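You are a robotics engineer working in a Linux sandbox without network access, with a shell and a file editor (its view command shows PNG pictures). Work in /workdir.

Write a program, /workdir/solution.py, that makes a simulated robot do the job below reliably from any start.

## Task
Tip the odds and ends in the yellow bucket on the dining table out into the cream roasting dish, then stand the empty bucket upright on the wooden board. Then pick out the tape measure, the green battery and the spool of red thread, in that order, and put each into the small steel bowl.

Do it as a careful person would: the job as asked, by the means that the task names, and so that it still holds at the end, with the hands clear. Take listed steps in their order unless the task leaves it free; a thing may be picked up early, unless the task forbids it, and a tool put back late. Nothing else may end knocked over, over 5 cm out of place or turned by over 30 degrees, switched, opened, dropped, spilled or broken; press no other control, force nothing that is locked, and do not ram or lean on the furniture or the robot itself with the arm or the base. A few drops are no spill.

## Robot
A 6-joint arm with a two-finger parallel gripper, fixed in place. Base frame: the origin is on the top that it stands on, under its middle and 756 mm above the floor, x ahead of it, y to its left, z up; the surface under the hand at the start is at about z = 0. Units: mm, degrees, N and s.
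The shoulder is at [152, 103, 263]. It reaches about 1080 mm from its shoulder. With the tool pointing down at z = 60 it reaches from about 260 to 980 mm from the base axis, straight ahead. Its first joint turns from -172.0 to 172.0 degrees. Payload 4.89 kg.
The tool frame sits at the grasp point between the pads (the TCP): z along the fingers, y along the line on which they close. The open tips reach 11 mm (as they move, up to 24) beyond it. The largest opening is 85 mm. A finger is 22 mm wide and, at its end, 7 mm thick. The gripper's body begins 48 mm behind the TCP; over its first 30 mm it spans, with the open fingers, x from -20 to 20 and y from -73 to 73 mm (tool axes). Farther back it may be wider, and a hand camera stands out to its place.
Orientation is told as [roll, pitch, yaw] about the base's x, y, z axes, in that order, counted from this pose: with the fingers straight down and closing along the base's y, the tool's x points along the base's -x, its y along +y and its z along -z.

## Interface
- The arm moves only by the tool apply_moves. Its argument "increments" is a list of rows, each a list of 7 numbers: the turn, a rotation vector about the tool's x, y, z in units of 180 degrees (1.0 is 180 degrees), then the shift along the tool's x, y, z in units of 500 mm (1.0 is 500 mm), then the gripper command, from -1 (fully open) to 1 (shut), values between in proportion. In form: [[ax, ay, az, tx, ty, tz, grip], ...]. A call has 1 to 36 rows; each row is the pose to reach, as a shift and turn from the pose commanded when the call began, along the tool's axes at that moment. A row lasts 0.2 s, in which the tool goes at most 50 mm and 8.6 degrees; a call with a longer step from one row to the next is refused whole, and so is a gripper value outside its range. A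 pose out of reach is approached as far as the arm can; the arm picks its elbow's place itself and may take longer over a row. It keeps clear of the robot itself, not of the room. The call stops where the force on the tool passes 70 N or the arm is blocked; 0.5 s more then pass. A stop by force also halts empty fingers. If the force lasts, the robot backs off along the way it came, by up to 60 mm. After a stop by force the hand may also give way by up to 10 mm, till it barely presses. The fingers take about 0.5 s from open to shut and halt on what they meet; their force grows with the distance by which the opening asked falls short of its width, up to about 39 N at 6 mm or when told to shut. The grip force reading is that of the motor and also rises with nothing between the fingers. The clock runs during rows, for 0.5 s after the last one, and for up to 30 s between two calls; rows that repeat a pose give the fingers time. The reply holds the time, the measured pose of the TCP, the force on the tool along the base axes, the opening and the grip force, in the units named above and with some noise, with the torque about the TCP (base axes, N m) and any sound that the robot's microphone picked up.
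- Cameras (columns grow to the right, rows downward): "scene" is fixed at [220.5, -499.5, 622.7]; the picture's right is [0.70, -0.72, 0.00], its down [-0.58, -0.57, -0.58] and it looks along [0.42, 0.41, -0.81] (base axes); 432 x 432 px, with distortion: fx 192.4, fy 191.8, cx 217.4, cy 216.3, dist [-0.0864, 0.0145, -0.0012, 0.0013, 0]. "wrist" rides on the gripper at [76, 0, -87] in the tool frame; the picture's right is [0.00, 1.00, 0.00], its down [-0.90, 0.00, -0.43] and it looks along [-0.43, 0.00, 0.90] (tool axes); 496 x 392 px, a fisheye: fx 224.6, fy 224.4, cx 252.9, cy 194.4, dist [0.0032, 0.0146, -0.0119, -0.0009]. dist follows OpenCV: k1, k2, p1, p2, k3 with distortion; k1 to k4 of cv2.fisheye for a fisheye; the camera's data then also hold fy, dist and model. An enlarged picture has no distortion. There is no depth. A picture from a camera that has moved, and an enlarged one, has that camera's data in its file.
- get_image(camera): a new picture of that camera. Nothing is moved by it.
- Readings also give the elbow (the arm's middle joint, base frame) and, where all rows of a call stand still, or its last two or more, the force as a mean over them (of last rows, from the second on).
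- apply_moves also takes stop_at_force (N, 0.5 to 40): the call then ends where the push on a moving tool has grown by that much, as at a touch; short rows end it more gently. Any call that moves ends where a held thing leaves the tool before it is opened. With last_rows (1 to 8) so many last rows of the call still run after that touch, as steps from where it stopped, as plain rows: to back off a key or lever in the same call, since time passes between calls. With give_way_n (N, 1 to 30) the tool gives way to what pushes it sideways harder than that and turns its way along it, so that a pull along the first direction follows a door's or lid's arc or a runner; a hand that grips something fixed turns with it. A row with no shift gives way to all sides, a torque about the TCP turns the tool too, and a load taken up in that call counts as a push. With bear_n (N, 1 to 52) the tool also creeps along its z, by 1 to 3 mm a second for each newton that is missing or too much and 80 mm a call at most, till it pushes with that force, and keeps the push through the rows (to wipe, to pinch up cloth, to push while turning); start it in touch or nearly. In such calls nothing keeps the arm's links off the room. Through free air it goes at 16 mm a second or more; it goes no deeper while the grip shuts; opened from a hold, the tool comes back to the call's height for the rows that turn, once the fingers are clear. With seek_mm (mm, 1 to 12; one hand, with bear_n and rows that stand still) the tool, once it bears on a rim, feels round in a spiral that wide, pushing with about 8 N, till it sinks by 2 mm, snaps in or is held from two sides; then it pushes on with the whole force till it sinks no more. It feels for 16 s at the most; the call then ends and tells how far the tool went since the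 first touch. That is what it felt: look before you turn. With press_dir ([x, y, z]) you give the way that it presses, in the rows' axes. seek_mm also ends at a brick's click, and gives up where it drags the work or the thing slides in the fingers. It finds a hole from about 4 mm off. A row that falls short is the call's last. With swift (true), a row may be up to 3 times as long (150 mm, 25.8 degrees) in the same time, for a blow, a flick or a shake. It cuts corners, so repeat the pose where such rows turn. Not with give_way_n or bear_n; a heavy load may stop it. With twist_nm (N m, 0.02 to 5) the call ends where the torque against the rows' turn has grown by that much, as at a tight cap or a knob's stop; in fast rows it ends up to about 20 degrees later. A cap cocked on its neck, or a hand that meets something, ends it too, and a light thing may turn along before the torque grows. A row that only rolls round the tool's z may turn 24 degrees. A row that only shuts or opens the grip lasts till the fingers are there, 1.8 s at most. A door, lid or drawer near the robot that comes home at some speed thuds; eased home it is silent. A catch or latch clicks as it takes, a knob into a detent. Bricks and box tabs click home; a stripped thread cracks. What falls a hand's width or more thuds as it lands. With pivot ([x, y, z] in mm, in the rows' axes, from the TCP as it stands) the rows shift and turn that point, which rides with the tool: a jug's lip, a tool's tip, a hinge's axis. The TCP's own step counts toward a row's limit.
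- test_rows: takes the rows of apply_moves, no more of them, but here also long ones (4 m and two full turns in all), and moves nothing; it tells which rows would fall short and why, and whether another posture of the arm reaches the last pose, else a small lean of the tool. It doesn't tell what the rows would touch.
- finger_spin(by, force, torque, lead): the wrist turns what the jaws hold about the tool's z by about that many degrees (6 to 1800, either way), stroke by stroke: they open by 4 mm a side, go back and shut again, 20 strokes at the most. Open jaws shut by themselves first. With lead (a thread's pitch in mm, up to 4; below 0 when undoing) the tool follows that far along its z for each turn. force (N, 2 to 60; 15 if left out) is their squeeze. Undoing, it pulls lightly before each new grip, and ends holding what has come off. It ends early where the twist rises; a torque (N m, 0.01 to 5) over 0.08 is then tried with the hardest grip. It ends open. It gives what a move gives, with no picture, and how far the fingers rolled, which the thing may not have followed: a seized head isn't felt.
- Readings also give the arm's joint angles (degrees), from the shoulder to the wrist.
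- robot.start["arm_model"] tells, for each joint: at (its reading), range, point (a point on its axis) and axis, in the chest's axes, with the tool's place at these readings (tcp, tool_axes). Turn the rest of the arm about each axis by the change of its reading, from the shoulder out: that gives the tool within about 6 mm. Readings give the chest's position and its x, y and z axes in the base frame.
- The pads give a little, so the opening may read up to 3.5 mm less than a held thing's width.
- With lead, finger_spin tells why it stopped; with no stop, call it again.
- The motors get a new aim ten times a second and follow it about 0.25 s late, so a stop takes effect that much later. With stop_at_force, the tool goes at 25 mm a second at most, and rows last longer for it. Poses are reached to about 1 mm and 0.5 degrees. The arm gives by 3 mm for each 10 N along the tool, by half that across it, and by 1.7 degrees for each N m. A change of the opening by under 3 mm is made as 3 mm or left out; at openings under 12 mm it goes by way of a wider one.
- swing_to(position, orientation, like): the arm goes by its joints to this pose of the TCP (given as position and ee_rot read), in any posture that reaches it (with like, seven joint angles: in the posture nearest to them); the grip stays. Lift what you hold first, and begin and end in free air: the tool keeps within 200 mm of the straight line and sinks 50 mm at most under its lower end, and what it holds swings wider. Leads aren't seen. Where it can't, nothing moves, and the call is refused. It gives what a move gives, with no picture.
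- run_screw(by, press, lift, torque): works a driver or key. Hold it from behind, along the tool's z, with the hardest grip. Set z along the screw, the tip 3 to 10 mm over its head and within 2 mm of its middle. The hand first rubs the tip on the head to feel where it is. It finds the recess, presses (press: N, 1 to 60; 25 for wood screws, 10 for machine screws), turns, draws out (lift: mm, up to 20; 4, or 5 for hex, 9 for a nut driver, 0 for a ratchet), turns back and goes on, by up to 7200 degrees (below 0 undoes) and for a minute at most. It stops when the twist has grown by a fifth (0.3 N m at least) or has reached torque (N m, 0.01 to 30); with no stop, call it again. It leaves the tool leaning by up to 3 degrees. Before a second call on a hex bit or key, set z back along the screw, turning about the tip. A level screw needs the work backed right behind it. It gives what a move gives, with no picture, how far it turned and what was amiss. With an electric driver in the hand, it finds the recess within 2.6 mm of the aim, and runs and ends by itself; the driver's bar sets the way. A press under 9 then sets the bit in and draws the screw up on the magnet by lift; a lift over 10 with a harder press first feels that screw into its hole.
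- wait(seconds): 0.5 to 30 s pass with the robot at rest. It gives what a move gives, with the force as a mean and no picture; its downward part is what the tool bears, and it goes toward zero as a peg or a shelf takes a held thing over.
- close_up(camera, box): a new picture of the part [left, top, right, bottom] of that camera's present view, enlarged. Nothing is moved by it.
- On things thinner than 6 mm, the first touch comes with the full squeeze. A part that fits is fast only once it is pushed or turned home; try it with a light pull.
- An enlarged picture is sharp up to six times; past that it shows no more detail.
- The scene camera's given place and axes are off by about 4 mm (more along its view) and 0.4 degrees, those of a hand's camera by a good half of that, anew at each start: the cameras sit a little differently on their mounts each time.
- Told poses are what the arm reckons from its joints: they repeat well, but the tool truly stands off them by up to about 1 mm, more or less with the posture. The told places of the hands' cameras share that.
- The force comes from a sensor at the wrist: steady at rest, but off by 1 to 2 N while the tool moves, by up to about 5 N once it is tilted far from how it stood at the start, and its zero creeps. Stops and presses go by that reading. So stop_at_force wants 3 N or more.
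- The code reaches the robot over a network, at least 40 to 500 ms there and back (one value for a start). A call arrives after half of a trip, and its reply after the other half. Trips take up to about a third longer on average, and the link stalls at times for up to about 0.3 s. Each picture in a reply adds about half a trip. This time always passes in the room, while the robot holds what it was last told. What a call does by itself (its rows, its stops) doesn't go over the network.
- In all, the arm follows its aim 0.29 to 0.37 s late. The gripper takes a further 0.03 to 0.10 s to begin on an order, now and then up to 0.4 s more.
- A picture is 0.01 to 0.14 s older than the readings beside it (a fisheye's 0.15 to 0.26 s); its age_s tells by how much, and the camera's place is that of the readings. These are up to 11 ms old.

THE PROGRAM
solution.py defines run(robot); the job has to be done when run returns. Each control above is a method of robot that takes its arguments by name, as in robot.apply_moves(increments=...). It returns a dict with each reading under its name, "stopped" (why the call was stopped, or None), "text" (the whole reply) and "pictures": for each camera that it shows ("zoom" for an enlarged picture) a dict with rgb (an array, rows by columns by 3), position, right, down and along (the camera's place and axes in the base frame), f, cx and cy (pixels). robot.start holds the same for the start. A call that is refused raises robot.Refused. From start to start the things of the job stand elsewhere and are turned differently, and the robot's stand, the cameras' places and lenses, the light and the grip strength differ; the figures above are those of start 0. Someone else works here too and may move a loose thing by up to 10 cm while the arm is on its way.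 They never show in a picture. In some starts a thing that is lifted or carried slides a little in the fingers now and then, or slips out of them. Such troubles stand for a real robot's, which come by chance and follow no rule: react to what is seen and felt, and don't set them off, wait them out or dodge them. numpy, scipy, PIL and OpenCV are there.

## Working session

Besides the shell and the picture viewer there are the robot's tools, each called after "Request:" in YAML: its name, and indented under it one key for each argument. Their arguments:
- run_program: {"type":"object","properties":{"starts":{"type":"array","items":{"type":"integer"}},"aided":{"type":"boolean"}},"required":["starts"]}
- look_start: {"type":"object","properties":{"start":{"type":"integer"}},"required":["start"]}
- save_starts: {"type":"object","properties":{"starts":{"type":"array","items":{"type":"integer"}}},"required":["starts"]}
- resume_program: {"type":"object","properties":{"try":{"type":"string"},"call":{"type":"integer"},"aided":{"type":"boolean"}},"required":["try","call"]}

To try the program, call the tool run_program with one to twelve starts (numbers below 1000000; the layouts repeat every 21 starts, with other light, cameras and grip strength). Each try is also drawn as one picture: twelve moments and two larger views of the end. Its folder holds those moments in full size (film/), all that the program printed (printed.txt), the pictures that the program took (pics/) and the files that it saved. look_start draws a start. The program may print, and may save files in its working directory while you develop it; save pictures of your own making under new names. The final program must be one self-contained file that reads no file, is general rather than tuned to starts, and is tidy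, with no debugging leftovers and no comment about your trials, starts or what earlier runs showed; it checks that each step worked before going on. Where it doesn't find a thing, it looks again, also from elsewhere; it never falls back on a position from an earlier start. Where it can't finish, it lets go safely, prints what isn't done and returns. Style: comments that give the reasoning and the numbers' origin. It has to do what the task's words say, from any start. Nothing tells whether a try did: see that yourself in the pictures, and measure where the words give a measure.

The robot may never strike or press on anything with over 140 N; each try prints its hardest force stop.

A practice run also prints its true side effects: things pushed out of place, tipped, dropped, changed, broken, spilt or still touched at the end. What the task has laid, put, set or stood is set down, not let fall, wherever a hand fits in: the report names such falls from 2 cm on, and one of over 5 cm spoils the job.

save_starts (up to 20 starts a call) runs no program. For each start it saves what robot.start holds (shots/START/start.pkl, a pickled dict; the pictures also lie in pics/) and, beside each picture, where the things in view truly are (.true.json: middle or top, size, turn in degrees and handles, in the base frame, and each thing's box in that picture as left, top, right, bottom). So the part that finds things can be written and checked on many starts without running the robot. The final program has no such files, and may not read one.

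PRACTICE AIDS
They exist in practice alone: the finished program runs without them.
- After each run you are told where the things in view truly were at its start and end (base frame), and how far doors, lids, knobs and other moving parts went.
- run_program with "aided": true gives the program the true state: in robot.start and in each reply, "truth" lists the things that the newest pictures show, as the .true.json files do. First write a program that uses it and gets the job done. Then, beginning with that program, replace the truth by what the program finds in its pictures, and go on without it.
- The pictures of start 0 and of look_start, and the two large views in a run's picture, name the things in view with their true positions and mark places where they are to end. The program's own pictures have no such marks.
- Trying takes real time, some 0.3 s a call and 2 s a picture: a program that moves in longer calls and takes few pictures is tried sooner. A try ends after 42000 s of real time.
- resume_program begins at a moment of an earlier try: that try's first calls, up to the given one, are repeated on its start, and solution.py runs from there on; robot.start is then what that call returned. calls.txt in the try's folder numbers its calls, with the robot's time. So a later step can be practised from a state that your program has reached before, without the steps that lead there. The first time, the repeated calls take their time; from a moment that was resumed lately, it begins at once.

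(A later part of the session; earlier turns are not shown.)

```bash
cd /workdir; cat dev/src/30_plan.py dev/src/35_grasp.py
```

```text
# ---------------------------------------------------------------- planning the free moves

WANTED_ROOM = 30.0                              # covers the errors of the pictures and the models


def shortfall(room):
    """How badly a path cuts into the wanted room, beyond what its two ends dictate."""
    steps = np.arange(len(room))
    due = np.minimum(room[0] + 4.0 * steps, room[-1] + 4.0 * steps[::-1])
    return float(np.max(np.minimum(due - 3.0, WANTED_ROOM) - room).clip(0))


def plan_transit(world, start, goal, load=None):
    """Tool poses from start to goal: straight if that is free, else in a raised arc.

    `load` holds points of a carried thing, in the tool frame. Returns None if all are blocked.
    """
    count = 8 + int(max(np.linalg.norm(goal.p - start.p) / 25, angle_between(start, goal) / 5))
    paths = [line(start, goal, count)]
    ends = to_posture(*stack([start, goal]))
    count += int(np.degrees(np.abs(ends[1] - ends[0])[[0, 3, 5]].max()) / 5)
    for lift in (0, 50, 100, 170, 250, 350):
        rise = int(lift / 20)
        share = np.r_[np.zeros(rise), np.linspace(0, 1, count), np.ones(rise)]
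        posture = ends[0] + share[:, None] * (ends[1] - ends[0])
        up = np.minimum(np.arange(len(share)), np.arange(len(share))[::-1]).clip(0, rise)
        top = ends[:, 2].min() + lift
        posture[:, 2] += np.maximum(top - posture[:, 2], 0) * up / max(rise, 1)
        posture[:, 2] = posture[:, 2].clip(None, FULL_STRETCH - 60)
        posture[1:-1, 1] = np.minimum(posture[1:-1, 1],
                                      np.sqrt(FULL_STRETCH ** 2 - posture[1:-1, 2] ** 2) - 1)
        paths.append([Pose(*x) for x in zip(*from_posture(posture))])
    best, best_cost = None, 22.0
    for path in paths:
        room = world.path_room(path)
        room[0] = max(room[0], room[1] - 20)    # the arm is there already, whatever the model says
        if load is not None:
            p, R = stack(path)
            room = np.minimum(room, world.distance(p[:, None] + load @ R.transpose(0, 2, 1)).min(1))
        cost = shortfall(room) if room.min() > -100 else 1e3
        if cost < best_cost:
            best, best_cost = path, cost
        if cost == 0:
            break
    return best


def camera_pose(target, course, pitch, distance, spin=0.0):
    """The tool pose that aims the hand camera at target from this distance.

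    The view is `pitch` degrees off the vertical towards `course`; spin turns the tool about it.
    The target shows 8 degrees above the picture's middle, well away from the fingers.
    """
    view = turn(np.cross(heading(course), UP), pitch)
    R = view @ turn(UP, course + spin) @ FINGERS_DOWN @ turn([0, 1, 0], CAMERA_PITCH - 8)
    return Pose(np.asarray(target, float) + distance * view[:, 2] - R @ CAMERA_PLACE, R)


def plan_look(world, now, target, distance, wish=(0, 0, 0), avoid=(), load=None):
    """The reachable viewpoint on target that is nearest to the wished course, pitch and swing.

    Viewpoints close to those in `avoid` (camera places) are passed over.
    """
    outward = bearing(target - SHOULDER)
    wanted = turn(np.cross(heading(wish[0]), UP), wish[1])[:, 2]
    views = [(0.0, outward)] + [(pitch, outward + c) for pitch in (12, 24, 36, 48)
                                for c in range(-180, 180, 30)]
    poses, costs = [], []
    for pitch, course in views:
        off = np.degrees(np.arccos(min(1.0, wanted @ turn(np.cross(heading(course), UP), pitch)[:, 2])))
        for swing in (0, -45, 45, -90, 90):
            for scale in (1.0, 1.3):
                poses.append(camera_pose(target, course, pitch, distance * scale,
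                                         outward + swing - course))
                costs.append(off + 0.12 * abs(swing - wish[2]) + 40 * (scale - 1))
    p, R = stack(poses)
    room = np.where(can_take(p, R, 2), world.arm_room(p, R), -1e3)
    costs = np.array(costs) + 2.0 * np.maximum(WANTED_ROOM - room, 0)
    for place in avoid:
        costs += 100 * (np.linalg.norm(p + R @ CAMERA_PLACE - place, axis=1) < 0.4 * distance)
    for k in np.argsort(costs)[:12]:
        path = plan_transit(world, now, poses[k], load) if room[k] > 12 else None
        if path:
            return path
    return None


# ---------------------------------------------------------------- planning with the bucket

# The fingers straddle the wall, leaning as it does, with the rim deep between them: the full
# bucket levers on them with up to 1.3 N m, which only the whole length of the fingers can bear.
RIM_DEPTH, WALL_LEAN = 44.0, 6.5
PLAY, SAG = 7.0, 3.0                            # degrees that it may rock in them, and usually hangs
CARRY_HEIGHT = 115.0                            # of the foot: over dish and bowl, play included
FULL_TILT, LEAST_TILT = 124, 112                # things slide out by 102 degrees, plus the play

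# Where on the rim, the tool in the bucket's frame, and the bucket's skin at both ends of the play.
Hold = namedtuple("Hold", "angle grip skin")


def rocked(angle, grip, by):
    """The bucket turned about the fingers, so that its far side rises by this many degrees."""
    R = turn(np.cross(UP, heading(angle)), by)
    return Pose(grip.p - R @ grip.p, R)


def rim_hold(angle, side):
    """The hold at this angle from the spout; side (1 or -1) says where the camera is."""
    out = heading(angle)
    lean = turn(np.cross(UP, out), WALL_LEAN)
    y, z = side * lean @ out, -lean @ UP
    grip = Pose(out * (BUCKET_RIM - 1) + UP * BUCKET_HEIGHT + RIM_DEPTH * z, np.c_[np.cross(y, z), y, z])
    return Hold(angle, grip, np.vstack([rocked(angle, grip, by).apply(BUCKET_SKIN)
                                        for by in (-PLAY, PLAY)]))


def tool_poses(hold, buckets):
    return [bucket.then(hold.grip) for bucket in buckets]


def dish_run(dish, course):
    """Distance from the dish's middle to its inner wall along this course."""
    along = np.abs(dish.R.T @ heading(course))[:2]
    return float(np.min((np.array(DISH_HALF) - 10) / np.maximum(along, 1e-6)))


def tipping_path(world, hold, course, ahead, tilts):
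    """Bucket poses that tip it towards `course`, over the side opposite the fingers.

    It starts upright, `ahead` mm past the dish's middle, where the hand camera sees the dish.
    From 70 degrees on (the wall is level at 84) the lip stays over the dish, well back from
    the middle to give the things room to roll, and as low as the dish's rim allows.
    """
    forward = heading(course)
    lip = heading(hold.angle + 180) * BUCKET_RIM
    lip[2] = BUCKET_HEIGHT
    upright = turn(UP, course - hold.angle - 180)
    back = -0.5 * dish_run(world.dish, course)
    path = []
    for tilt in tilts:
        R = turn(np.cross(UP, forward), tilt) @ upright
        along = back + (ahead + BUCKET_RIM - back) * ramp(tilt, 70.0, 0.0)
        pose = Pose(world.dish.p + along * forward - R @ lip, R)
        lowest = np.interp(tilt, (45, 85), (CARRY_HEIGHT + hold.skin[:, 2].min(), DISH_HEIGHT + 12))
        path.append(pose.shifted(UP * (lowest - pose.apply(hold.skin)[:, 2].min())))
    return path


Tipping = namedtuple("Tipping", "cost course ahead limit")


def plan_tipping(world, hold):
    """The ways to tip the bucket with this hold, best first."""
    tilts = np.r_[0:101:10, 106:FULL_TILT + 1:3]
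    options = []
    for course in world.dish.yaw + np.arange(0, 360, 15):
        for ahead in (240, 320, 160, 400, 50):
            path = tipping_path(world, hold, course, ahead, tilts)
            # The lip is meant to come close to the dish; the arm must keep off it all the same.
            room = np.minimum(world.path_room(tool_poses(hold, path), ("bucket",)),
                              world.bucket_room(path, hold, ("dish", "bowl")))
            good = int(np.argmax(np.r_[room, -1] < 12))
            if good == 0 or tilts[good - 1] < LEAST_TILT:
                continue
            limit = tilts[good - 1]
            # Along the dish the things have most room, and don't run into a corner.
            askew = 90 - abs(wrap(2 * (course - world.dish.yaw))) / 2
            cost = (0.2 * askew + 1.5 * max(118 - limit, 0) + 0.3 * (FULL_TILT - limit)
                    + max(40 - room[:good].min(), 0) + 0.04 * abs(240 - ahead))
            options.append(Tipping(cost, course, ahead, limit))
    return sorted(options)


def plan_carry(world, hold, start, goal):
    """Upright bucket poses from start to goal, as low as is free; None if there is no way."""
    sixth = to_posture(*stack(tool_poses(hold, (start, goal))))
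    # The bucket's turn is what the first and sixth joints do together, so it may be the long way.
    rough = np.degrees((sixth[1, 0] - sixth[0, 0]) - (sixth[1, 5] - sixth[0, 5]))
    spin = rough + wrap(goal.yaw - start.yaw - rough)
    count = 4 + int(max(apart(start, goal) / 20, abs(spin) / 5))
    share = np.linspace(0, 1, count)
    across = np.cross(UP, goal.p - start.p) / max(apart(start, goal), 1.0)
    best, best_cost = None, 40.0
    for height in (0, 70, 210):
        for bow in (0, 70, -70, 150, -150):
            path = []
            for s in share:
                x, y, z = start.p + s * (goal.p - start.p) + bow * np.sin(np.pi * s) * across
                path.append(standing(x, y, start.yaw + s * spin, z + height))
            if height:
                path = line(start, path[0], 8)[:-1] + path + line(path[-1], goal, 8)[1:]
            room = np.minimum(world.path_room(tool_poses(hold, path), ("bucket",)),
                              world.bucket_room(path, hold))
            cost = 2 * shortfall(room) + 0.08 * height + 0.02 * abs(bow)
            if room.min() > 0 and cost < best_cost:
                best, best_cost = path, cost
            if best_cost == 0:
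                return best
    return best


def raised(bucket, height=CARRY_HEIGHT):
    return standing(*bucket.p[:2], bucket.yaw, height)


def plan_approach(world, hold, start):
    """The best way to tip that can be got to from start, and the carry there; or None."""
    for way in plan_tipping(world, hold)[:12]:
        path = plan_carry(world, hold, start, tipping_path(world, hold, way.course, way.ahead, [0])[0])
        if path:
            return way, path
    return None


def plan_hold(world, now, to_tip):
    """A hold on the standing bucket that the arm can take, and the way to just above it.

    The places are bare wall, between the spout and the handle's pivots. The folded handle
    then hangs under the lip, and swings away from the things as they leave.
    """
    for angles in ((35, -35), (60, -60)):
        options = []
        for hold in (rim_hold(a, side) for a in angles for side in (1, -1)):
            tool = world.bucket.then(hold.grip)
            above = tool.shifted(-100 * tool.R[:, 2])
            lift = tool_poses(hold, line(world.bucket, raised(world.bucket), 4))
            if world.path_room([above] + lift, ("bucket",)).min() < 15:
                continue
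            cost = 0.05 * abs(joints_of(to_posture(*stack([tool])))[0, 5])
            if to_tip:
                approach = plan_approach(world, hold, raised(world.bucket))
                if approach is None:
                    continue
                cost += approach[0].cost
            path = plan_transit(world, now, above)
            if path:
                options.append((cost, hold, path))
        if options:
            return min(options, key=lambda o: o[0])[1:]
    raise Unfinished("no hold on the bucket's rim is within reach")


def plan_standing(world, hold, start, spot):
    """The way to over `spot` on the board, by way of a pose from which the hand camera sees it.

    Returns the path to that viewpoint and the bucket's pose over the spot, or None.
    """
    options = []
    for yaw in range(0, 360, 20):
        over = standing(*spot[:2], yaw, CARRY_HEIGHT)
        down = tool_poses(hold, line(over, raised(over, BOARD_HEIGHT), 3))
        room = world.path_room(down, ("bucket",))
        if room.min() < 20 or not can_take(*stack(down), 6).all():
            continue
        for aside in (170, 90, 0):
            view = over.shifted(-aside * over.R @ heading(hold.angle))
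            options.append((apart(start, view) / 10 + abs(wrap(yaw - start.yaw)) / 8
                            + (170 - aside) / 4, view, over))
    for _, view, over in sorted(options, key=lambda o: o[0]):
        path = plan_carry(world, hold, start, view)
        if path and plan_carry(world, hold, view, over):
            return path, over
    return None


# ---------------------------------------------------------------- planning with the small things

MARGINS = (8, 6, 4, 3, 2)                       # sideways; places are known to 2 or 3 mm
HOVER = 85.0                                    # this far back, the tips are over any rim


class Ground:
    """A map of heights in 1 mm cells round a place, widened by each of the margins."""

    def __init__(self, world, middle, things):
        self.corner = middle[:2] - 130
        cells = np.dstack(np.meshgrid(*[c + np.arange(260.0) for c in self.corner], 0, indexing="ij"))
        height = np.max([world.heights(cells)] + [t.shape.heights(pose, cells) for t, pose in things], 0)
        self.widened = {m: cv2.dilate(height, cv2.getStructuringElement(cv2.MORPH_ELLIPSE, (2 * m + 1,) * 2))
                        for m in MARGINS + (0,)}
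        self.crowding = ndimage.gaussian_filter(height, 20)

    def cells(self, points):
        index = np.rint(points[..., :2] - self.corner).astype(int).clip(0, 259)
        return index[..., 0], index[..., 1]

    def headroom(self, points, margin):
        """By how much each set of points could be lowered."""
        return (points[..., 2] - self.widened[margin][self.cells(points)]).min(-1)


@lru_cache(maxsize=None)
def hand_skin(gap):
    """Points on fingers and palm at a whole-numbered gap, closest together at the tips."""
    return np.vstack([box_skin(low, high, 4 if high[2] > 0 else 12) for low, high in finger_boxes(gap)])


def attitudes(yaws, leans, courses):
    """Fingers-down attitudes, as (lean, R); the courses of the leans count from each yaw."""
    return [(lean, turn(np.cross(heading(yaw + course), UP), lean) @ turn(UP, yaw) @ FINGERS_DOWN)
            for lean in leans for yaw in yaws for course in (courses if lean else [0])]


def arm_costs(world, places, turns):
    """What speaks against the arm's posture for each place and attitude, and back from there."""
    places, turns = np.broadcast_arrays(np.asarray(places)[..., None], turns)
    R = np.concatenate([turns, turns])
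    p = np.concatenate([places[..., 0], places[..., 0] - HOVER * turns[:, :, 2]])
    room = np.where(can_take(p, R, 1), world.arm_room(p, R, ("dish", "bowl", "board"), False), -1)
    costs = np.where(room > 3, np.maximum(20 - room, 0) ** 2 / 15, np.inf)
    return (costs + 0.02 * np.abs(np.degrees(to_posture(p, R)[:, 5]))).reshape(2, -1).max(0)


def bowl_attitudes(world):
    """The attitudes in which the hand can get into the bowl, as (cost, R), best first.

    A far bowl is only in reach with the fingers leaning outwards, and the arm is then low
    over the bucket. So it is tried at the near side of the bowl, where it is a little higher.
    """
    outward = bearing(world.bowl.p - SHOULDER)
    leans = [(0, 0)] + [(lean, course) for lean in (10, 18, 26, 34, 42)
                        for course in (0, -20, 20, -45, 45, -90, 90, 180)]
    turns = np.array([turn(np.cross(heading(outward + course), UP), lean) @ turn(UP, outward + yaw)
                      @ FINGERS_DOWN for lean, course in leans for yaw in range(0, 360, 30)])
    own = np.repeat([0.15 * lean for lean, _ in leans], 12)
    costs = own + np.mean([arm_costs(world, world.bowl.p + 50 * UP - near * heading(outward), turns)
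                           .clip(0, 60) for near in (0, 25)], axis=0)
    return [(costs[k], turns[k]) for k in np.argsort(costs)[:70] if costs[k] < 60]


def plan_bucket_spot(world):
    """The place on the board where the bucket is least in the arm's way to the bowl.

    The foot is 206 across and the board 240 by 300, so all of these keep it on the board.
    """
    def cost(offset):
        trial = copy.copy(world)
        trial.bucket = standing(*world.board.apply(offset)[:2], 0, BOARD_HEIGHT)
        return min((c for c, _ in bowl_attitudes(trial)), default=60) + 0.1 * np.abs(offset) @ [2, 1, 0]

    return np.array(min(((x, y, 0) for x in (0, -9, 9) for y in (0, -28, 28)), key=cost), float)


def level_yaw(pose):
    """The course of whichever of the thing's z and y lies flatter: the pinches are square to it."""
    return bearing(pose.R[:, 2] if abs(pose.R[2, 2]) < 0.7 else pose.R[:, 1])


# `held` is the thing's pose in the tool frame once the fingers have turned it square.
Grasp = namedtuple("Grasp", "cost tool opening width held")


def seat_fingers(ground, skin, middle, R, width, least):
    """The best (cost, tool, opening) for this attitude, or None where the fingers don't fit.

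    `skin` is the thing's surface about the pinch's middle, along the tool's axes.
    """
    beyond = np.array([9, 7, 5.5, 4, 2.5])      # how far the shut tips reach past the middle
    options = []
    for shift in (0, -4, 4, -8, 8):
        sides = skin[np.abs(skin[:, 0] - shift) < 14, 1]
        for margin in (m for m in MARGINS if m >= least):
            opening = min(round(np.ptp(sides)) + 2 * max(margin, 4), 85)
            places = middle + np.c_[np.full(5, shift), np.full(5, (sides.min() + sides.max()) / 2),
                                    beyond - tip_reach(width)] @ R.T
            hand = np.vstack([hand_skin(opening), hand_skin(round(width))]) @ R.T
            free = ground.headroom(places[:, None] + hand, margin) > 1.2
            if free.any() and opening - np.ptp(sides) > 2 * least:
                k, spare = free.argmax(), min(margin, (opening - np.ptp(sides)) / 2)
                cost = 0.5 * abs(shift) + 40 / spare + 0.5 * (beyond[0] - beyond[k]) + 6 * (k == 4)
                options.append((cost, Pose(places[k], R), opening))
                break
    return min(options, key=lambda o: o[0], default=None)


def plan_grasps(world, ground, thing, pose, least):
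    """The best few grasps that leave the fingers `least` mm to all sides, best first."""
    leans, turns = zip(*attitudes(level_yaw(pose) + np.arange(0, 360, 10), (0, 8, 16, 26, 36),
                                  (0, 90, 180, 270)))
    axes = np.array([pose.R @ pinch.axis for pinch in thing.pinches])
    askew = (np.degrees(np.arccos(np.abs(np.array(turns)[:, :, 1] @ axes.T).clip(0, 1)))
             / [pinch.leeway for pinch in thing.pinches])
    costs = (np.where(askew.min(1) < 1, 10 * askew.min(1), np.inf) + 0.2 * np.array(leans)
             + arm_costs(world, pose.p + 12 * UP, turns))
    skin = pose.apply(np.vstack([thing.shape.skin(400)[0], thing.shape.corners]))
    grasps = []
    for k in np.argsort(costs)[:np.isfinite(costs).sum()]:
        if len(grasps) >= 10 and costs[k] > min(g.cost for g in grasps) + 5:
            break
        pinch, R = thing.pinches[askew[k].argmin()], turns[k]
        middle, axis = pose.apply(pinch.middle), axes[askew[k].argmin()]
        seat = seat_fingers(ground, (skin - middle) @ R, middle, R, pinch.width, least)
        if seat:
            cost, tool, opening = seat
            square = Rotation.from_rotvec(np.cross(axis, R[:, 1]) * np.sign(axis @ R[:, 1])).as_matrix()
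            held = Pose(tool.local(middle) * [1, 0, 1], R.T @ square @ pose.R)
            grasps.append(Grasp(costs[k] + cost, tool, opening, pinch.width,
                                held.shifted(-held.R @ pinch.middle)))
    return sorted(grasps, key=lambda g: g.cost)[:6]


def plan_drag(world, ground, thing, pose):
    """How to get a hemmed-in thing into the open with the shut fingers pressed on its top.

    Returns the tool's pose at the touch and the stroke, or None.
    """
    strokes = [45 * heading(level_yaw(pose) + a) for a in range(0, 360, 30)]
    # A lying round thing follows the fingers along its axis; across it, it rolls off under them.
    rolls = thing is not TAPE and abs(pose.R[2, 2]) < 0.7
    stroke = min(strokes, key=lambda s: ground.crowding[ground.cells(pose.p + s)]
                 + 0.2 * rolls * np.linalg.norm(np.cross(s, pose.R[:, 2])))
    leans, turns = zip(*attitudes(level_yaw(pose) + np.arange(0, 360, 45), (0, 12, 24), (0, 90, 180, 270)))
    costs = 0.3 * np.array(leans) + arm_costs(world, pose.p + 30 * UP, turns)
    top = np.r_[pose.p[:2], thing.shape.heights(pose, pose.p)]
    options = []
    for k in np.flatnonzero(np.isfinite(costs)):
        hand = hand_skin(0) @ turns[k].T
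        # A leaning hand touches with the edge of its tips, so that edge goes on the thing's top.
        edge = hand[hand[:, 2] < hand[:, 2].min() + 0.5].mean(0)
        for aside in (0, 5, 10):
            place = top + aside * stroke / 45 - edge
            sweep = place + np.linspace(0, 1, 5)[:, None, None] * stroke + hand
            margin = next((m for m in MARGINS if ground.headroom(sweep, m).min() > 2), None)
            if margin:
                options.append((costs[k] + 40 / margin + 0.3 * aside, Pose(place, turns[k])))
    return (min(options, key=lambda o: o[0])[1], stroke) if options else None


def plan_release(world, ground, thing, grasp):
    """(cost, tool pose) that brings the held thing lowest into the bowl, or None.

    The fingers must have room there to open by 4 mm each and to be drawn out.
    """
    spots = world.bowl.p + np.vstack([np.zeros(3), ring(8, 0, 6), ring(18, 0, 12), ring(28, 0, 16),
                                      ring(38, 0, 20)])
    spots = spots[np.linalg.norm(spots - world.bowl.p, axis=1) < BOWL_RIM - thing.shape.radius - 5]
    body = grasp.held.apply(np.vstack([thing.shape.skin(200)[0], thing.shape.corners])) - grasp.held.p
    hand = hand_skin(round(min(grasp.width + 8, 85))) - grasp.held.p
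    places, turns, costs = [], [], []
    for _, R in bowl_attitudes(world):
        touch = -ground.headroom(spots[:, None] + body @ R.T, 0)
        height = np.maximum(touch, 1 - ground.headroom(spots[:, None] + hand @ R.T, 3))
        # Low is good, and better still where the thing itself touches down and has no way to fall.
        cost = height + 0.7 * (height - touch) + 0.15 * np.degrees(np.arccos(-R[2, 2].clip(-1, 1)))
        for k in np.argsort(cost)[:16]:
            places.append(spots[k] + height[k] * UP - R @ grasp.held.p)
            turns.append(R)
            costs.append(cost[k])
    costs = np.array(costs) + arm_costs(world, places, turns) if costs else np.array([np.inf])
    k = costs.argmin()
    return (costs[k], Pose(places[k], turns[k])) if np.isfinite(costs[k]) else None
```

```bash
cd /workdir; cat dev/src/40_motion.py dev/src/50_picture.py dev/src/60_find.py dev/src/65_small.py
```

```text
# ---------------------------------------------------------------- moving

class Stopped(Exception):
    """A move ended early: the arm met something, or what it held has left the fingers."""


class Blocked(Stopped):
    """The fingers didn't get round the thing."""


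class Arm:
    """The robot's controls in terms of poses."""

    def __init__(self, robot):
        self.robot, self.reply = robot, robot.start
        self.opening = MAX_GAP                  # as last asked of the fingers
        self.trail = []                         # the poses passed since they last shut
        self.mount = np.zeros(6)                # the hand camera's error, as far as it is known
        self.lens = Picture(robot.start["pictures"]["wrist"], self.pose, self.gap)

    @property
    def pose(self):
        R = Rotation.from_euler("xyz", self.reply["ee_rot"], degrees=True).as_matrix()
        return Pose(np.array(self.reply["position"], float), R @ FINGERS_DOWN)

    @property
    def gap(self):
        return float(self.reply["finger_gap"])

    @property
    def holds_something(self):
        return self.opening == 0 and self.gap > 3

    def rows(self, poses):
        """Rows are counted from the measured pose, which cancels the arm's sag under a load."""
        here, grip = self.pose, float(np.clip(1 - 2 * self.opening / MAX_GAP, -1, 1))
        return [np.r_[Rotation.from_matrix(here.R.T @ x.R).as_rotvec() / np.pi,
                      here.local(x.p) / 500, grip].tolist() for x in poses]

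    def send(self, poses, **options):
        self.reply = self.robot.apply_moves(increments=self.rows(poses), **options)
        here = self.pose
        reached = np.argmin([np.linalg.norm(x.p - here.p) + 5 * angle_between(x, here) for x in poses])
        self.trail += poses[:reached + 1]
        return self.reply["stopped"]

    def check(self, poses):
        """Rows that fall short may send the arm into another posture, blind to the room."""
        verdict = self.robot.test_rows(increments=self.rows(poses))["text"]
        if "would fall short" in verdict:
            raise Stopped(verdict)

    def follow(self, path, pace=1.0):
        """Goes along the poses at up to pace times 200 mm and 35 degrees a second."""
        path = [self.pose] + list(path)
        lengths = [max(np.linalg.norm(b.p - a.p) / 40, angle_between(a, b) / 7) / pace + 1e-6
                   for a, b in zip(path, path[1:])]
        marks = np.r_[0, np.cumsum(lengths)]
        # 22 full rows keep a call under half a turn; each call eases in and out and then rests
        # for two rows, so that the arm has caught up before a reading or a picture is taken.
        cuts = np.linspace(0, marks[-1], int(marks[-1] / 22) + 2)
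        for begin, end in zip(cuts, cuts[1:]):
            count = int(end - begin) + 4
            speed = np.minimum(np.minimum(np.arange(1, count + 1), np.arange(count, 0, -1)) / 3, 1)
            places = np.interp(begin + (end - begin) * np.cumsum(speed) / speed.sum(), marks,
                               np.arange(len(path))).clip(0, len(path) - 1.000001)
            rows = [blend(path[int(x)], path[int(x) + 1], x % 1) for x in places]
            self.check(rows)
            if self.send(rows + rows[-1:] * 2):
                raise Stopped(self.reply["stopped"])

    def feel(self, goal, force, step=5.0):
        """Goes straight to goal, `step` mm a row; True if a touch of this force ended it early."""
        start = self.pose
        count = int(max(np.linalg.norm(goal.p - start.p) / step, angle_between(start, goal) / 2)) + 2
        rows = line(start, goal, count)[1:]
        for k in range(0, len(rows), 34):
            part = rows[k:k + 34]
            self.check(part)
            if self.send(part + part[-1:], stop_at_force=force):
                return True
        return False

    def set_fingers(self, opening):
        self.opening, self.trail = min(opening, MAX_GAP), []
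        self.send([self.pose] * 3)

    def shift(self, by, pace=0.6):
        self.follow([self.pose.shifted(by)], pace)

    def withdraw(self, distance):
        """Backs out along the fingers."""
        self.shift(-distance * self.pose.R[:, 2])

    def developed(self, data):
        picture = Picture(data, self.pose, self.gap)
        picture.remount(self.mount)
        return picture

    def picture(self):
        return self.developed(self.robot.get_image(camera="wrist")["pictures"]["wrist"])

    def close_up(self, middle, radius):
        """An enlarged picture of the ball of this radius round `middle`."""
        point = self.lens.tool.apply(self.pose.local(middle))
        (u, v), (height, width) = self.lens.project(point), self.lens.rgb.shape[:2]
        half = min(self.lens.focal[0] * radius / np.linalg.norm(point - self.lens.place), 150)
        u, v = np.clip(u, half, width - half), np.clip(v, half, height - half)
        box = [int(x) for x in (u - half, v - half, u + half, v + half)]
        return self.developed(self.robot.close_up(camera="wrist", box=box)["pictures"]["zoom"])


# ---------------------------------------------------------------- pictures

class Picture:
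    """A picture from the hand camera, with its lens model and its colour maps."""

    def __init__(self, data, tool, gap):
        self.rgb, self.tool = np.asarray(data["rgb"]), tool
        self.place = np.array(data["position"], float)
        self.axes = np.array([data["right"], data["down"], data["along"]], float)
        self.focal = np.array([data["f"], data.get("fy", data["f"])], float)
        self.centre = np.array([data["cx"], data["cy"]]) - 0.5     # counted from the first pixel's middle
        self.fisheye = np.array(data["dist"], float) if data.get("model") == "fisheye" else None
        self.maps = colour_maps(self.rgb)
        hidden = np.any([self.cover(tool.apply(part)) for part in hand_parts(gap)], axis=0)
        if self.fisheye is not None:            # its picture circle ends 62 degrees off the axis
            rows, columns = np.indices(hidden.shape)
            hidden |= np.hypot(columns - self.centre[0], rows - self.centre[1]) > 1.08 * self.focal[0]
        self.hide(hidden, self.maps)

    def remount(self, error):
        """Corrects the camera's place and axes by a turn and a shift along the tool's axes."""
        self.place = self.place + self.tool.R @ error[3:]
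        self.axes = Rotation.from_rotvec(self.tool.R @ error[:3]).apply(self.axes)

    def project(self, points):
        """Pixels of points; those behind the camera land far outside the picture."""
        local = (np.asarray(points) - self.place) @ self.axes.T
        across = np.maximum(np.hypot(local[..., 0], local[..., 1]), 1e-9)
        angle = np.arctan2(across, local[..., 2])
        if self.fisheye is None:
            spread = np.tan(np.minimum(angle, 1.5))
        else:
            bend = np.polyval(np.r_[self.fisheye[::-1], 1], np.minimum(angle, 1.2) ** 2)
            spread = angle * bend
        return self.centre + self.focal * local[..., :2] * (spread / across)[..., None]

    def rays(self, pixels):
        """Unit directions in the base frame through these pixels."""
        offset = (np.asarray(pixels, float) - self.centre) / self.focal
        spread = np.maximum(np.linalg.norm(offset, axis=-1, keepdims=True), 1e-9)
        angle = np.arctan(spread)
        for _ in range(0 if self.fisheye is None else 5):
            angle = spread / np.polyval(np.r_[self.fisheye[::-1], 1], np.minimum(angle, 1.2) ** 2)
        return np.concatenate([offset / spread * np.sin(angle), np.cos(angle)], -1) @ self.axes

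    def cover(self, points):
        """Mask of the pixels that the convex body round these points takes up."""
        mask = np.zeros(self.rgb.shape[:2], np.uint8)
        outline = cv2.convexHull((self.project(points) * 8).astype(np.int32))
        return cv2.fillConvexPoly(mask, outline, 1, shift=3) > 0

    def sample(self, colour, points):
        """The colour map's values where the points show; NaN where that can't be told."""
        pixels = self.project(points)
        return ndimage.map_coordinates(self.maps[colour], [pixels[..., 1], pixels[..., 0]],
                                       order=1, cval=np.nan)

    def hide(self, mask, colours):
        for colour in colours:
            self.maps[colour][mask] = np.nan


def colour_maps(rgb):
    """For each colour, how much each pixel has of it, from 0 to 1.

    Channel ratios don't change with the brightness. The ramps run from the ratios of the
    red-brown table or the cream dish to those of the thing, and are wide so that an edge
    still shows as a step under a colour cast.
    """
    r, g, b = (cv2.GaussianBlur(rgb.astype(np.float32), (0, 0), 0.7) + 6).transpose(2, 0, 1)
    maps = {"yellow": ramp(g / r, 0.45, 0.62) * ramp(b / g, 0.75, 0.4),
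            "cream": ramp(b / r, 0.4, 0.7) * ramp(g, 90, 180),
            "wood": ramp(g / r, 0.55, 0.75) * ramp(b / g, 0.92, 0.75) * ramp(g, 60, 120),
            "steel": ramp(g / r, 0.6, 0.85) * ramp(b / g, 0.55, 0.7),
            "teal": ramp(g / r, 0.7, 0.95) * ramp(r, 170, 120),
            "blue": ramp(b / g, 1.0, 1.15) * ramp(b / r, 0.85, 1.0),
            "green": ramp(g / r, 0.98, 1.12) * ramp(g / b, 0.95, 1.05) * ramp(g, 25, 40),
            "red": ramp(b * r / g ** 2, 1.45, 2.0) * ramp(g / r, 0.62, 0.5) * ramp(r, 40, 70),
            "shade": g + b}
    dark = ramp(g, 105, 75) * ramp(r - b, 60, 40) * (1 - maps["green"]) * (1 - maps["red"])
    maps["case"] = np.maximum(dark, maps["blue"])
    # Where one small thing shows, another may lie behind it.
    shows = {colour: maps[colour] > 0.5 for colour in ("case", "green", "red")}
    for colour, mask in shows.items():
        maps[colour][np.any(list(shows.values()), axis=0) & ~mask] = np.nan
    return maps


# ---------------------------------------------------------------- finding things

# `match` is the share of the visible outline that lies on an edge, `seen` the visible share.
Fit = namedtuple("Fit", "pose match seen")
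# How freely a fit may turn about (degrees) and shift along (mm) the base's x, y and z.
ON_TABLE = (0, 0, 20, 50, 50, 0)
ROUND_ON_TABLE = (0, 0, 0, 50, 50, 0)
LEANING = (15, 15, 0, 50, 50, 40)


def find_edges(picture, colour, shape, pose, reach):
    """Outline points, their normals, and the distance and height of the colour's best step."""
    points, normals = shape.outline(pose.local(picture.place))
    points, normals = pose.apply(points), normals @ pose.R.T
    pixel = np.linalg.norm(points - picture.place, axis=1) / picture.focal[0]
    step = np.maximum(reach / 10, 0.6 * pixel)[:, None]
    offsets = step * np.arange(-13, 14)
    across = points[:, None] + offsets[..., None] * normals[:, None]
    values, shade = picture.sample(colour, across), picture.sample("shade", across)
    drop = sum(values[:, k:k + 21] - values[:, 6 - k:27 - k] for k in range(3)) / 3
    visible = ~np.isnan(drop[:, 8:13]).any(1)
    # Of two like steps the nearer one is taken.
    drop = np.nan_to_num(drop) * (1 - 0.003 * np.arange(-10, 11) ** 2)
    distance = offsets[np.arange(len(drop)), drop.argmax(1) + 3]
    # The colour tells which edge it is; the plain shade, which doesn't saturate, just where.
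    between = (offsets[:, 1:] + offsets[:, :-1]) / 2
    for _ in range(2):
        near = np.exp(-0.5 * ((between - distance[:, None]) / np.maximum(1.5 * pixel[:, None], step)) ** 2)
        weights = near * (np.nan_to_num(np.diff(shade)) ** 2 + 1)
        distance = (weights * between).sum(1) / weights.sum(1)
    return points[visible], normals[visible], distance[visible], drop.max(1)[visible], pixel[visible]


def robust_solve(slopes, distance, height, scale):
    """Least squares that plays down weak and stray edges; the unknowns are of the order of 1."""
    unknowns = np.zeros(slopes.shape[1])
    for _ in range(4):
        misfit = (distance - slopes @ unknowns) / scale
        weights = ramp(height, 0.08, 0.4) / (1 + misfit ** 2) ** 2 / (3 * scale)
        unknowns = np.linalg.solve(slopes.T @ (weights[:, None] * slopes) + np.eye(len(unknowns)),
                                   slopes.T @ (weights * distance))
    return unknowns


def nudged(pose, move):
    return Pose(pose.p + move[3:], Rotation.from_rotvec(move[:3]).as_matrix() @ pose.R)


def fit_outline(pictures, colour, shape, pose, freedom, reaches):
    """Moves the pose till the shape's outline lies on the colour's edges in all the pictures."""
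    spread = np.array(freedom, float) * np.repeat([np.pi / 180, 1], 3)
    for reach in reaches:
        found = [find_edges(p, colour, shape, pose, reach) for p in pictures]
        points, normals, distance, height, pixel = (np.concatenate(x) for x in zip(*found))
        slopes = np.c_[np.cross(points - pose.p, normals), normals] * spread
        move = robust_solve(slopes, distance, height, np.maximum(reach / 3, pixel))
        pose = nudged(pose, move * spread)
    hits = ramp(height, 0.08, 0.25) * ramp(np.abs(distance - slopes @ move) - pixel, 2.5, 0.5)
    return Fit(pose, hits.sum() / max(len(hits), 12), len(hits) / (72 * len(pictures)))


def mount_error(pictures, things):
    """How the camera truly sits on the hand: a turn and a shift along the tool's axes.

    The error turns with the hand while the things stay put, so pictures from different sides
    tell the two apart. `things` holds pairs of a large thing and its pose.
    """
    mount = np.repeat([np.radians(0.3), 3.0], 3)    # the size of error that the maker states
    slopes, rest = [], []
    for k, (thing, pose) in enumerate(things):
        for picture in pictures:
            points, normals, *edges = find_edges(picture, thing.colour, thing.shape, pose, 10)
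            own = np.zeros((len(points), len(things), 4))
            # Each thing may lie a little otherwise, and blur may widen it by a pixel or so.
            own[:, k] = np.c_[np.cross(points - pose.p, normals)[:, 2] * 0.1, normals[:, :2] * 20,
                              edges[2] * 0.5]
            camera = np.c_[np.cross(points - picture.place, normals) @ picture.tool.R,
                           normals @ picture.tool.R]
            slopes.append(np.c_[-camera * mount, own.reshape(-1, 4 * len(things))])
            rest.append(np.array(edges))
    distance, height, pixel = np.hstack(rest)
    return robust_solve(np.vstack(slopes), distance, height, np.maximum(pixel, 2))[:6] * mount


def likely_places(pictures, thing, middle, extent, floor=0.0):
    """Poses at which the thing's top stands out, in the pictures laid over its plane."""
    cell = 6.0
    x, y = np.meshgrid(*[np.arange(-extent, extent, cell) + m for m in middle[:2]])
    plane = pooled(pictures, thing.colour, np.dstack([x, y, np.full(x.shape, floor + thing.top)]))
    span = np.arange(-36, 37) * cell
    patch = np.dstack(np.meshgrid(span, span) + (np.zeros((73, 73)),))
    yaws = range(0, 180, 10) if thing.half[0] != thing.half[1] else [0]
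    scores = []
    for yaw in yaws:
        edge = box_distance(standing(0, 0, yaw).local(patch), *thing.half, thing.corner)
        inside, outside = (edge < 0) * (1 + 2.0 * (edge > -20)), (edge > 3) & (edge < 25)
        kernel = inside / inside.sum() - outside / outside.sum()
        scores.append(cv2.filter2D(plane, -1, kernel))
    best, turned = np.max(scores, axis=0), np.argmax(scores, axis=0)
    peaks = np.argwhere((best == ndimage.maximum_filter(best, 11)) & (best > 0.08))
    peaks = sorted(map(tuple, peaks), key=lambda k: -best[k])[:4]
    return [standing(x[k], y[k], yaws[turned[k]], floor) for k in peaks]


def find_large(pictures, thing, middle, extent, floor=0.0, guesses=()):
    """The fit of a large thing that stands within `extent` of middle, or None.

    The right thing has three quarters of its outline on an edge; glints and others under half.
    """
    freedom = ON_TABLE if thing.half[0] != thing.half[1] else ROUND_ON_TABLE
    fits = [fit_outline(pictures, thing.colour, thing.shape, pose, freedom, (25, 15, 8, 5))
            for pose in likely_places(pictures, thing, middle, extent + 220, floor) + list(guesses)]
    return max((f for f in fits if f.match > 0.6 and f.seen * len(pictures) > 0.3
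                and np.hypot(*(f.pose.p - middle)[:2]) < extent),
               key=lambda f: f.match + 0.2 * f.seen, default=None)


def pooled(pictures, colour, points):
    """The mean of a colour over the pictures that show each point; near 0 where none does."""
    values = np.array([p.sample(colour, points) for p in pictures])
    return (np.nansum(values, axis=0) + 0.03) / (np.sum(~np.isnan(values), axis=0) + 0.1)


def find_candles(pictures, middle, extent):
    """Where a white rod, from 150 to 245 mm up, stands over a brass foot that is 84 across."""
    x, y = np.meshgrid(*[np.arange(-extent, extent, 7.0) + m for m in middle[:2]])
    rod = np.mean([pooled(pictures, "cream", np.dstack([x, y, np.full(x.shape, z)]))
                   for z in np.linspace(150, 245, 5)], axis=0)
    brass = pooled(pictures, "yellow", np.dstack([x, y, np.full(x.shape, 10.0)]))
    foot = ndimage.uniform_filter(brass, 9) - ndimage.uniform_filter(brass, 21)
    score = ndimage.gaussian_filter(ramp(rod, 0.45, 0.75) * foot, 1.0)
    peaks = (score == ndimage.maximum_filter(score, 15)) & (score > 0.12)
    return list(zip(x[peaks], y[peaks]))


def turned_to_handle(pictures, bucket):
    """The bucket's pose, turned about its axis till the handle lies on the white bar."""
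    poses = [bucket.then(standing(0, 0, yaw)) for yaw in range(0, 360, 3)]
    bar = HANDLE_GRIP + np.array([[-5, y, 2] for y in range(-36, 37, 6)])

    def whiteness(out):
        return pooled(pictures, "cream", np.array([x.apply(bar - [out, 0, 0]) for x in poses])).mean(1)

    return poses[np.argmax(np.maximum(whiteness(0), whiteness(4)) - whiteness(20))]


def bucket_contents(picture, bucket):
    """How many square mm of the bucket's floor are covered by something that isn't yellow."""
    x, y = np.meshgrid(*[np.arange(-96.0, 97, 2)] * 2)
    values = picture.sample("yellow", bucket.apply(np.dstack([x, y, np.full(x.shape, 15.0)])))
    return 4 * np.sum((values < 0.25) & (np.hypot(x, y) < 98))


def likeness(pictures, thing, p, R):
    """How well the thing's paint lies on its colours, for each of the poses (p, R).

    Gives three solid angles: that which lands on the right colour less that which lands on
    others (greatest where the thing just fills its patch), that which can be told, and all.
    """
    sums = np.zeros((3, len(p)))
    for colour, points, normals in thing.paint:
        places = p[:, None] + points @ R.transpose(0, 2, 1)
        for picture in pictures:
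            view = (picture.place - p)[:, None] @ R - points
            angle = np.sum(normals * view, -1).clip(0) / np.sum(view * view, -1) ** 1.5
            if thing.flange:
                share = (np.copysign(thing.flange[0], view[..., 2]) - points[:, 2]) / view[..., 2]
                passing = points[:, :2] + share[..., None] * view[..., :2]
                angle *= np.linalg.norm(passing, axis=-1) > thing.flange[1]
            values = np.full(angle.shape, np.nan)
            values[angle > 0] = picture.sample(colour, places[angle > 0])
            sums += np.nansum([angle * (2 * values - 1), angle * ~np.isnan(values), angle], axis=2)
    return sums


def settle(pictures, thing, pose, spread, floor):
    """Seeks the best pose near this one by drawing poses and closing in on the best of them.

    `spread` is the first draw's, in degrees about and mm along the base's axes. No part of
    the thing may be more than 5 mm (the error of the camera's place) below the floor.
    """
    draws = np.random.default_rng(0)
    middle, scatter = np.zeros(6), np.diag(np.array(spread) * np.repeat([np.pi / 180, 1], 3))
    for _ in range(12):
        moves = middle + draws.standard_normal((80, 6)) @ scatter
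        R = Rotation.from_rotvec(moves[:, :3]).as_matrix() @ pose.R
        lowest = pose.p[2] + moves[:, 5] + (R[:, 2] @ thing.shape.corners.T).min(1)
        moves[:, 5] += np.maximum(floor - 5 - lowest, 0)
        best = moves[np.argsort(-likeness(pictures, thing, pose.p + moves[:, 3:], R)[0])[:14]]
        # The scatter is taken about the old middle, so that it stays wide while that still moves.
        spans, ways = np.linalg.eigh((best - middle).T @ (best - middle) / len(best))
        middle, scatter = best.mean(0), (ways * np.sqrt(spans.clip(0))).T
    return nudged(pose, middle)


def marked_spots(pictures, thing, middle, extent, height=25.0):
    """Places within `extent` of middle where the thing's own colour shows, the clearest first.

    `height` is where that colour is taken to be: a lying thing has it some 25 mm up.
    """
    spots = []
    for picture in pictures:
        marked = (np.nan_to_num(picture.maps[thing.mark]) > 0.5).astype(np.uint8)
        _, _, stats, centres = cv2.connectedComponentsWithStats(marked)
        for pixels, ray in zip(stats[1:, cv2.CC_STAT_AREA], picture.rays(centres[1:])):
            length = (height - picture.place[2]) / min(ray[2], -0.1)
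            spot, area = picture.place + length * ray, pixels * (length / picture.focal[0]) ** 2
            if np.hypot(*(spot - middle)[:2]) < extent and 40 < area < 5000:
                spots.append(spot)
    # Sightings from several views outvote a single one.
    spots.sort(key=lambda s: -sum(np.nansum(p.sample(thing.mark, s + ring(9, 0, 8))) for p in pictures))
    return [s for k, s in enumerate(spots) if all(np.linalg.norm(s - t) > 25 for t in spots[:k])]


def judge(pictures, thing, pose):
    """The fit at this pose. A patch of the colour that reaches well beyond it is something else."""
    gain, told, whole = likeness(pictures, thing, *stack([pose]))[:, 0] + 1e-9
    around = []
    for picture in pictures:
        points, normals = thing.shape.outline(pose.local(picture.place))
        around.append(picture.sample(thing.mark, pose.apply(points + 7 * normals)))
    return Fit(pose, 0.5 + 0.5 * gain / told - 0.5 * np.nan_to_num(around).mean(), told / whole)


def fit_small(pictures, thing, spot, floor, uneven):
    """The thing's pose near spot: flat on an even floor, unless a free pose is clearly better."""
    def gains(poses):
        return likeness(pictures, thing, *stack(poses))[0]

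    offsets = np.array([[x, y, z] for x in (-12, 0, 12) for y in (-12, 0, 12) for z in (0, 12)])
    flat = []
    # The spool is nearly as thick as it is long, so each half of the turns gets its own try.
    for rest, yaws in ((RESTS[0], range(0, 360, 30)), (RESTS[1], (0, 30, 60, 180, 210, 240)),
                       (RESTS[1], (90, 120, 150, 270, 300, 330))):
        height = floor - (thing.shape.corners @ rest[2]).min()
        seeds = [Pose(np.r_[spot[:2], height] + by, turn(UP, yaw) @ rest)
                 for yaw in yaws for by in offsets]
        flat.append(settle(pictures, thing, seeds[gains(seeds).argmax()], (0, 0, 15, 6, 6, 5), floor))
    free = [settle(pictures, thing, pose, (20, 20, 20, 6, 6, 10), floor) for pose in flat]
    pose = (flat + free)[np.argmax(np.r_[gains(flat), gains(free) * (1.0 if uneven else 0.9)])]
    fit = judge(pictures, thing, pose)
    # Nothing here is under 14 mm thick, so a thing that seems half that high is on the floor.
    height = pose.apply(thing.shape.corners)[:, 2].min() - floor
    return fit._replace(pose=pose.shifted(-UP * height * (height < 7 and not uneven)))


def find_small(pictures, thing, world, middle, extent):
    """The best fit of a small thing within `extent` of middle, however poor; None without a trace."""
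    spots = [s for s in marked_spots(pictures, thing, middle, extent) if world.may_lie_at(s)]
    fits = [fit_small(pictures, thing, s, world.floor_at(s), world.in_bowl(s)) for s in spots[:3]]
    return max(fits, key=lambda f: (2 * f.match - 1) * f.seen, default=None)


def convincing(fit):
    """The right thing matches to 0.8 or more, short of glints; a chance patch to about 0.5."""
    return fit is not None and fit.match > 0.65 and fit.seen > 0.25
```

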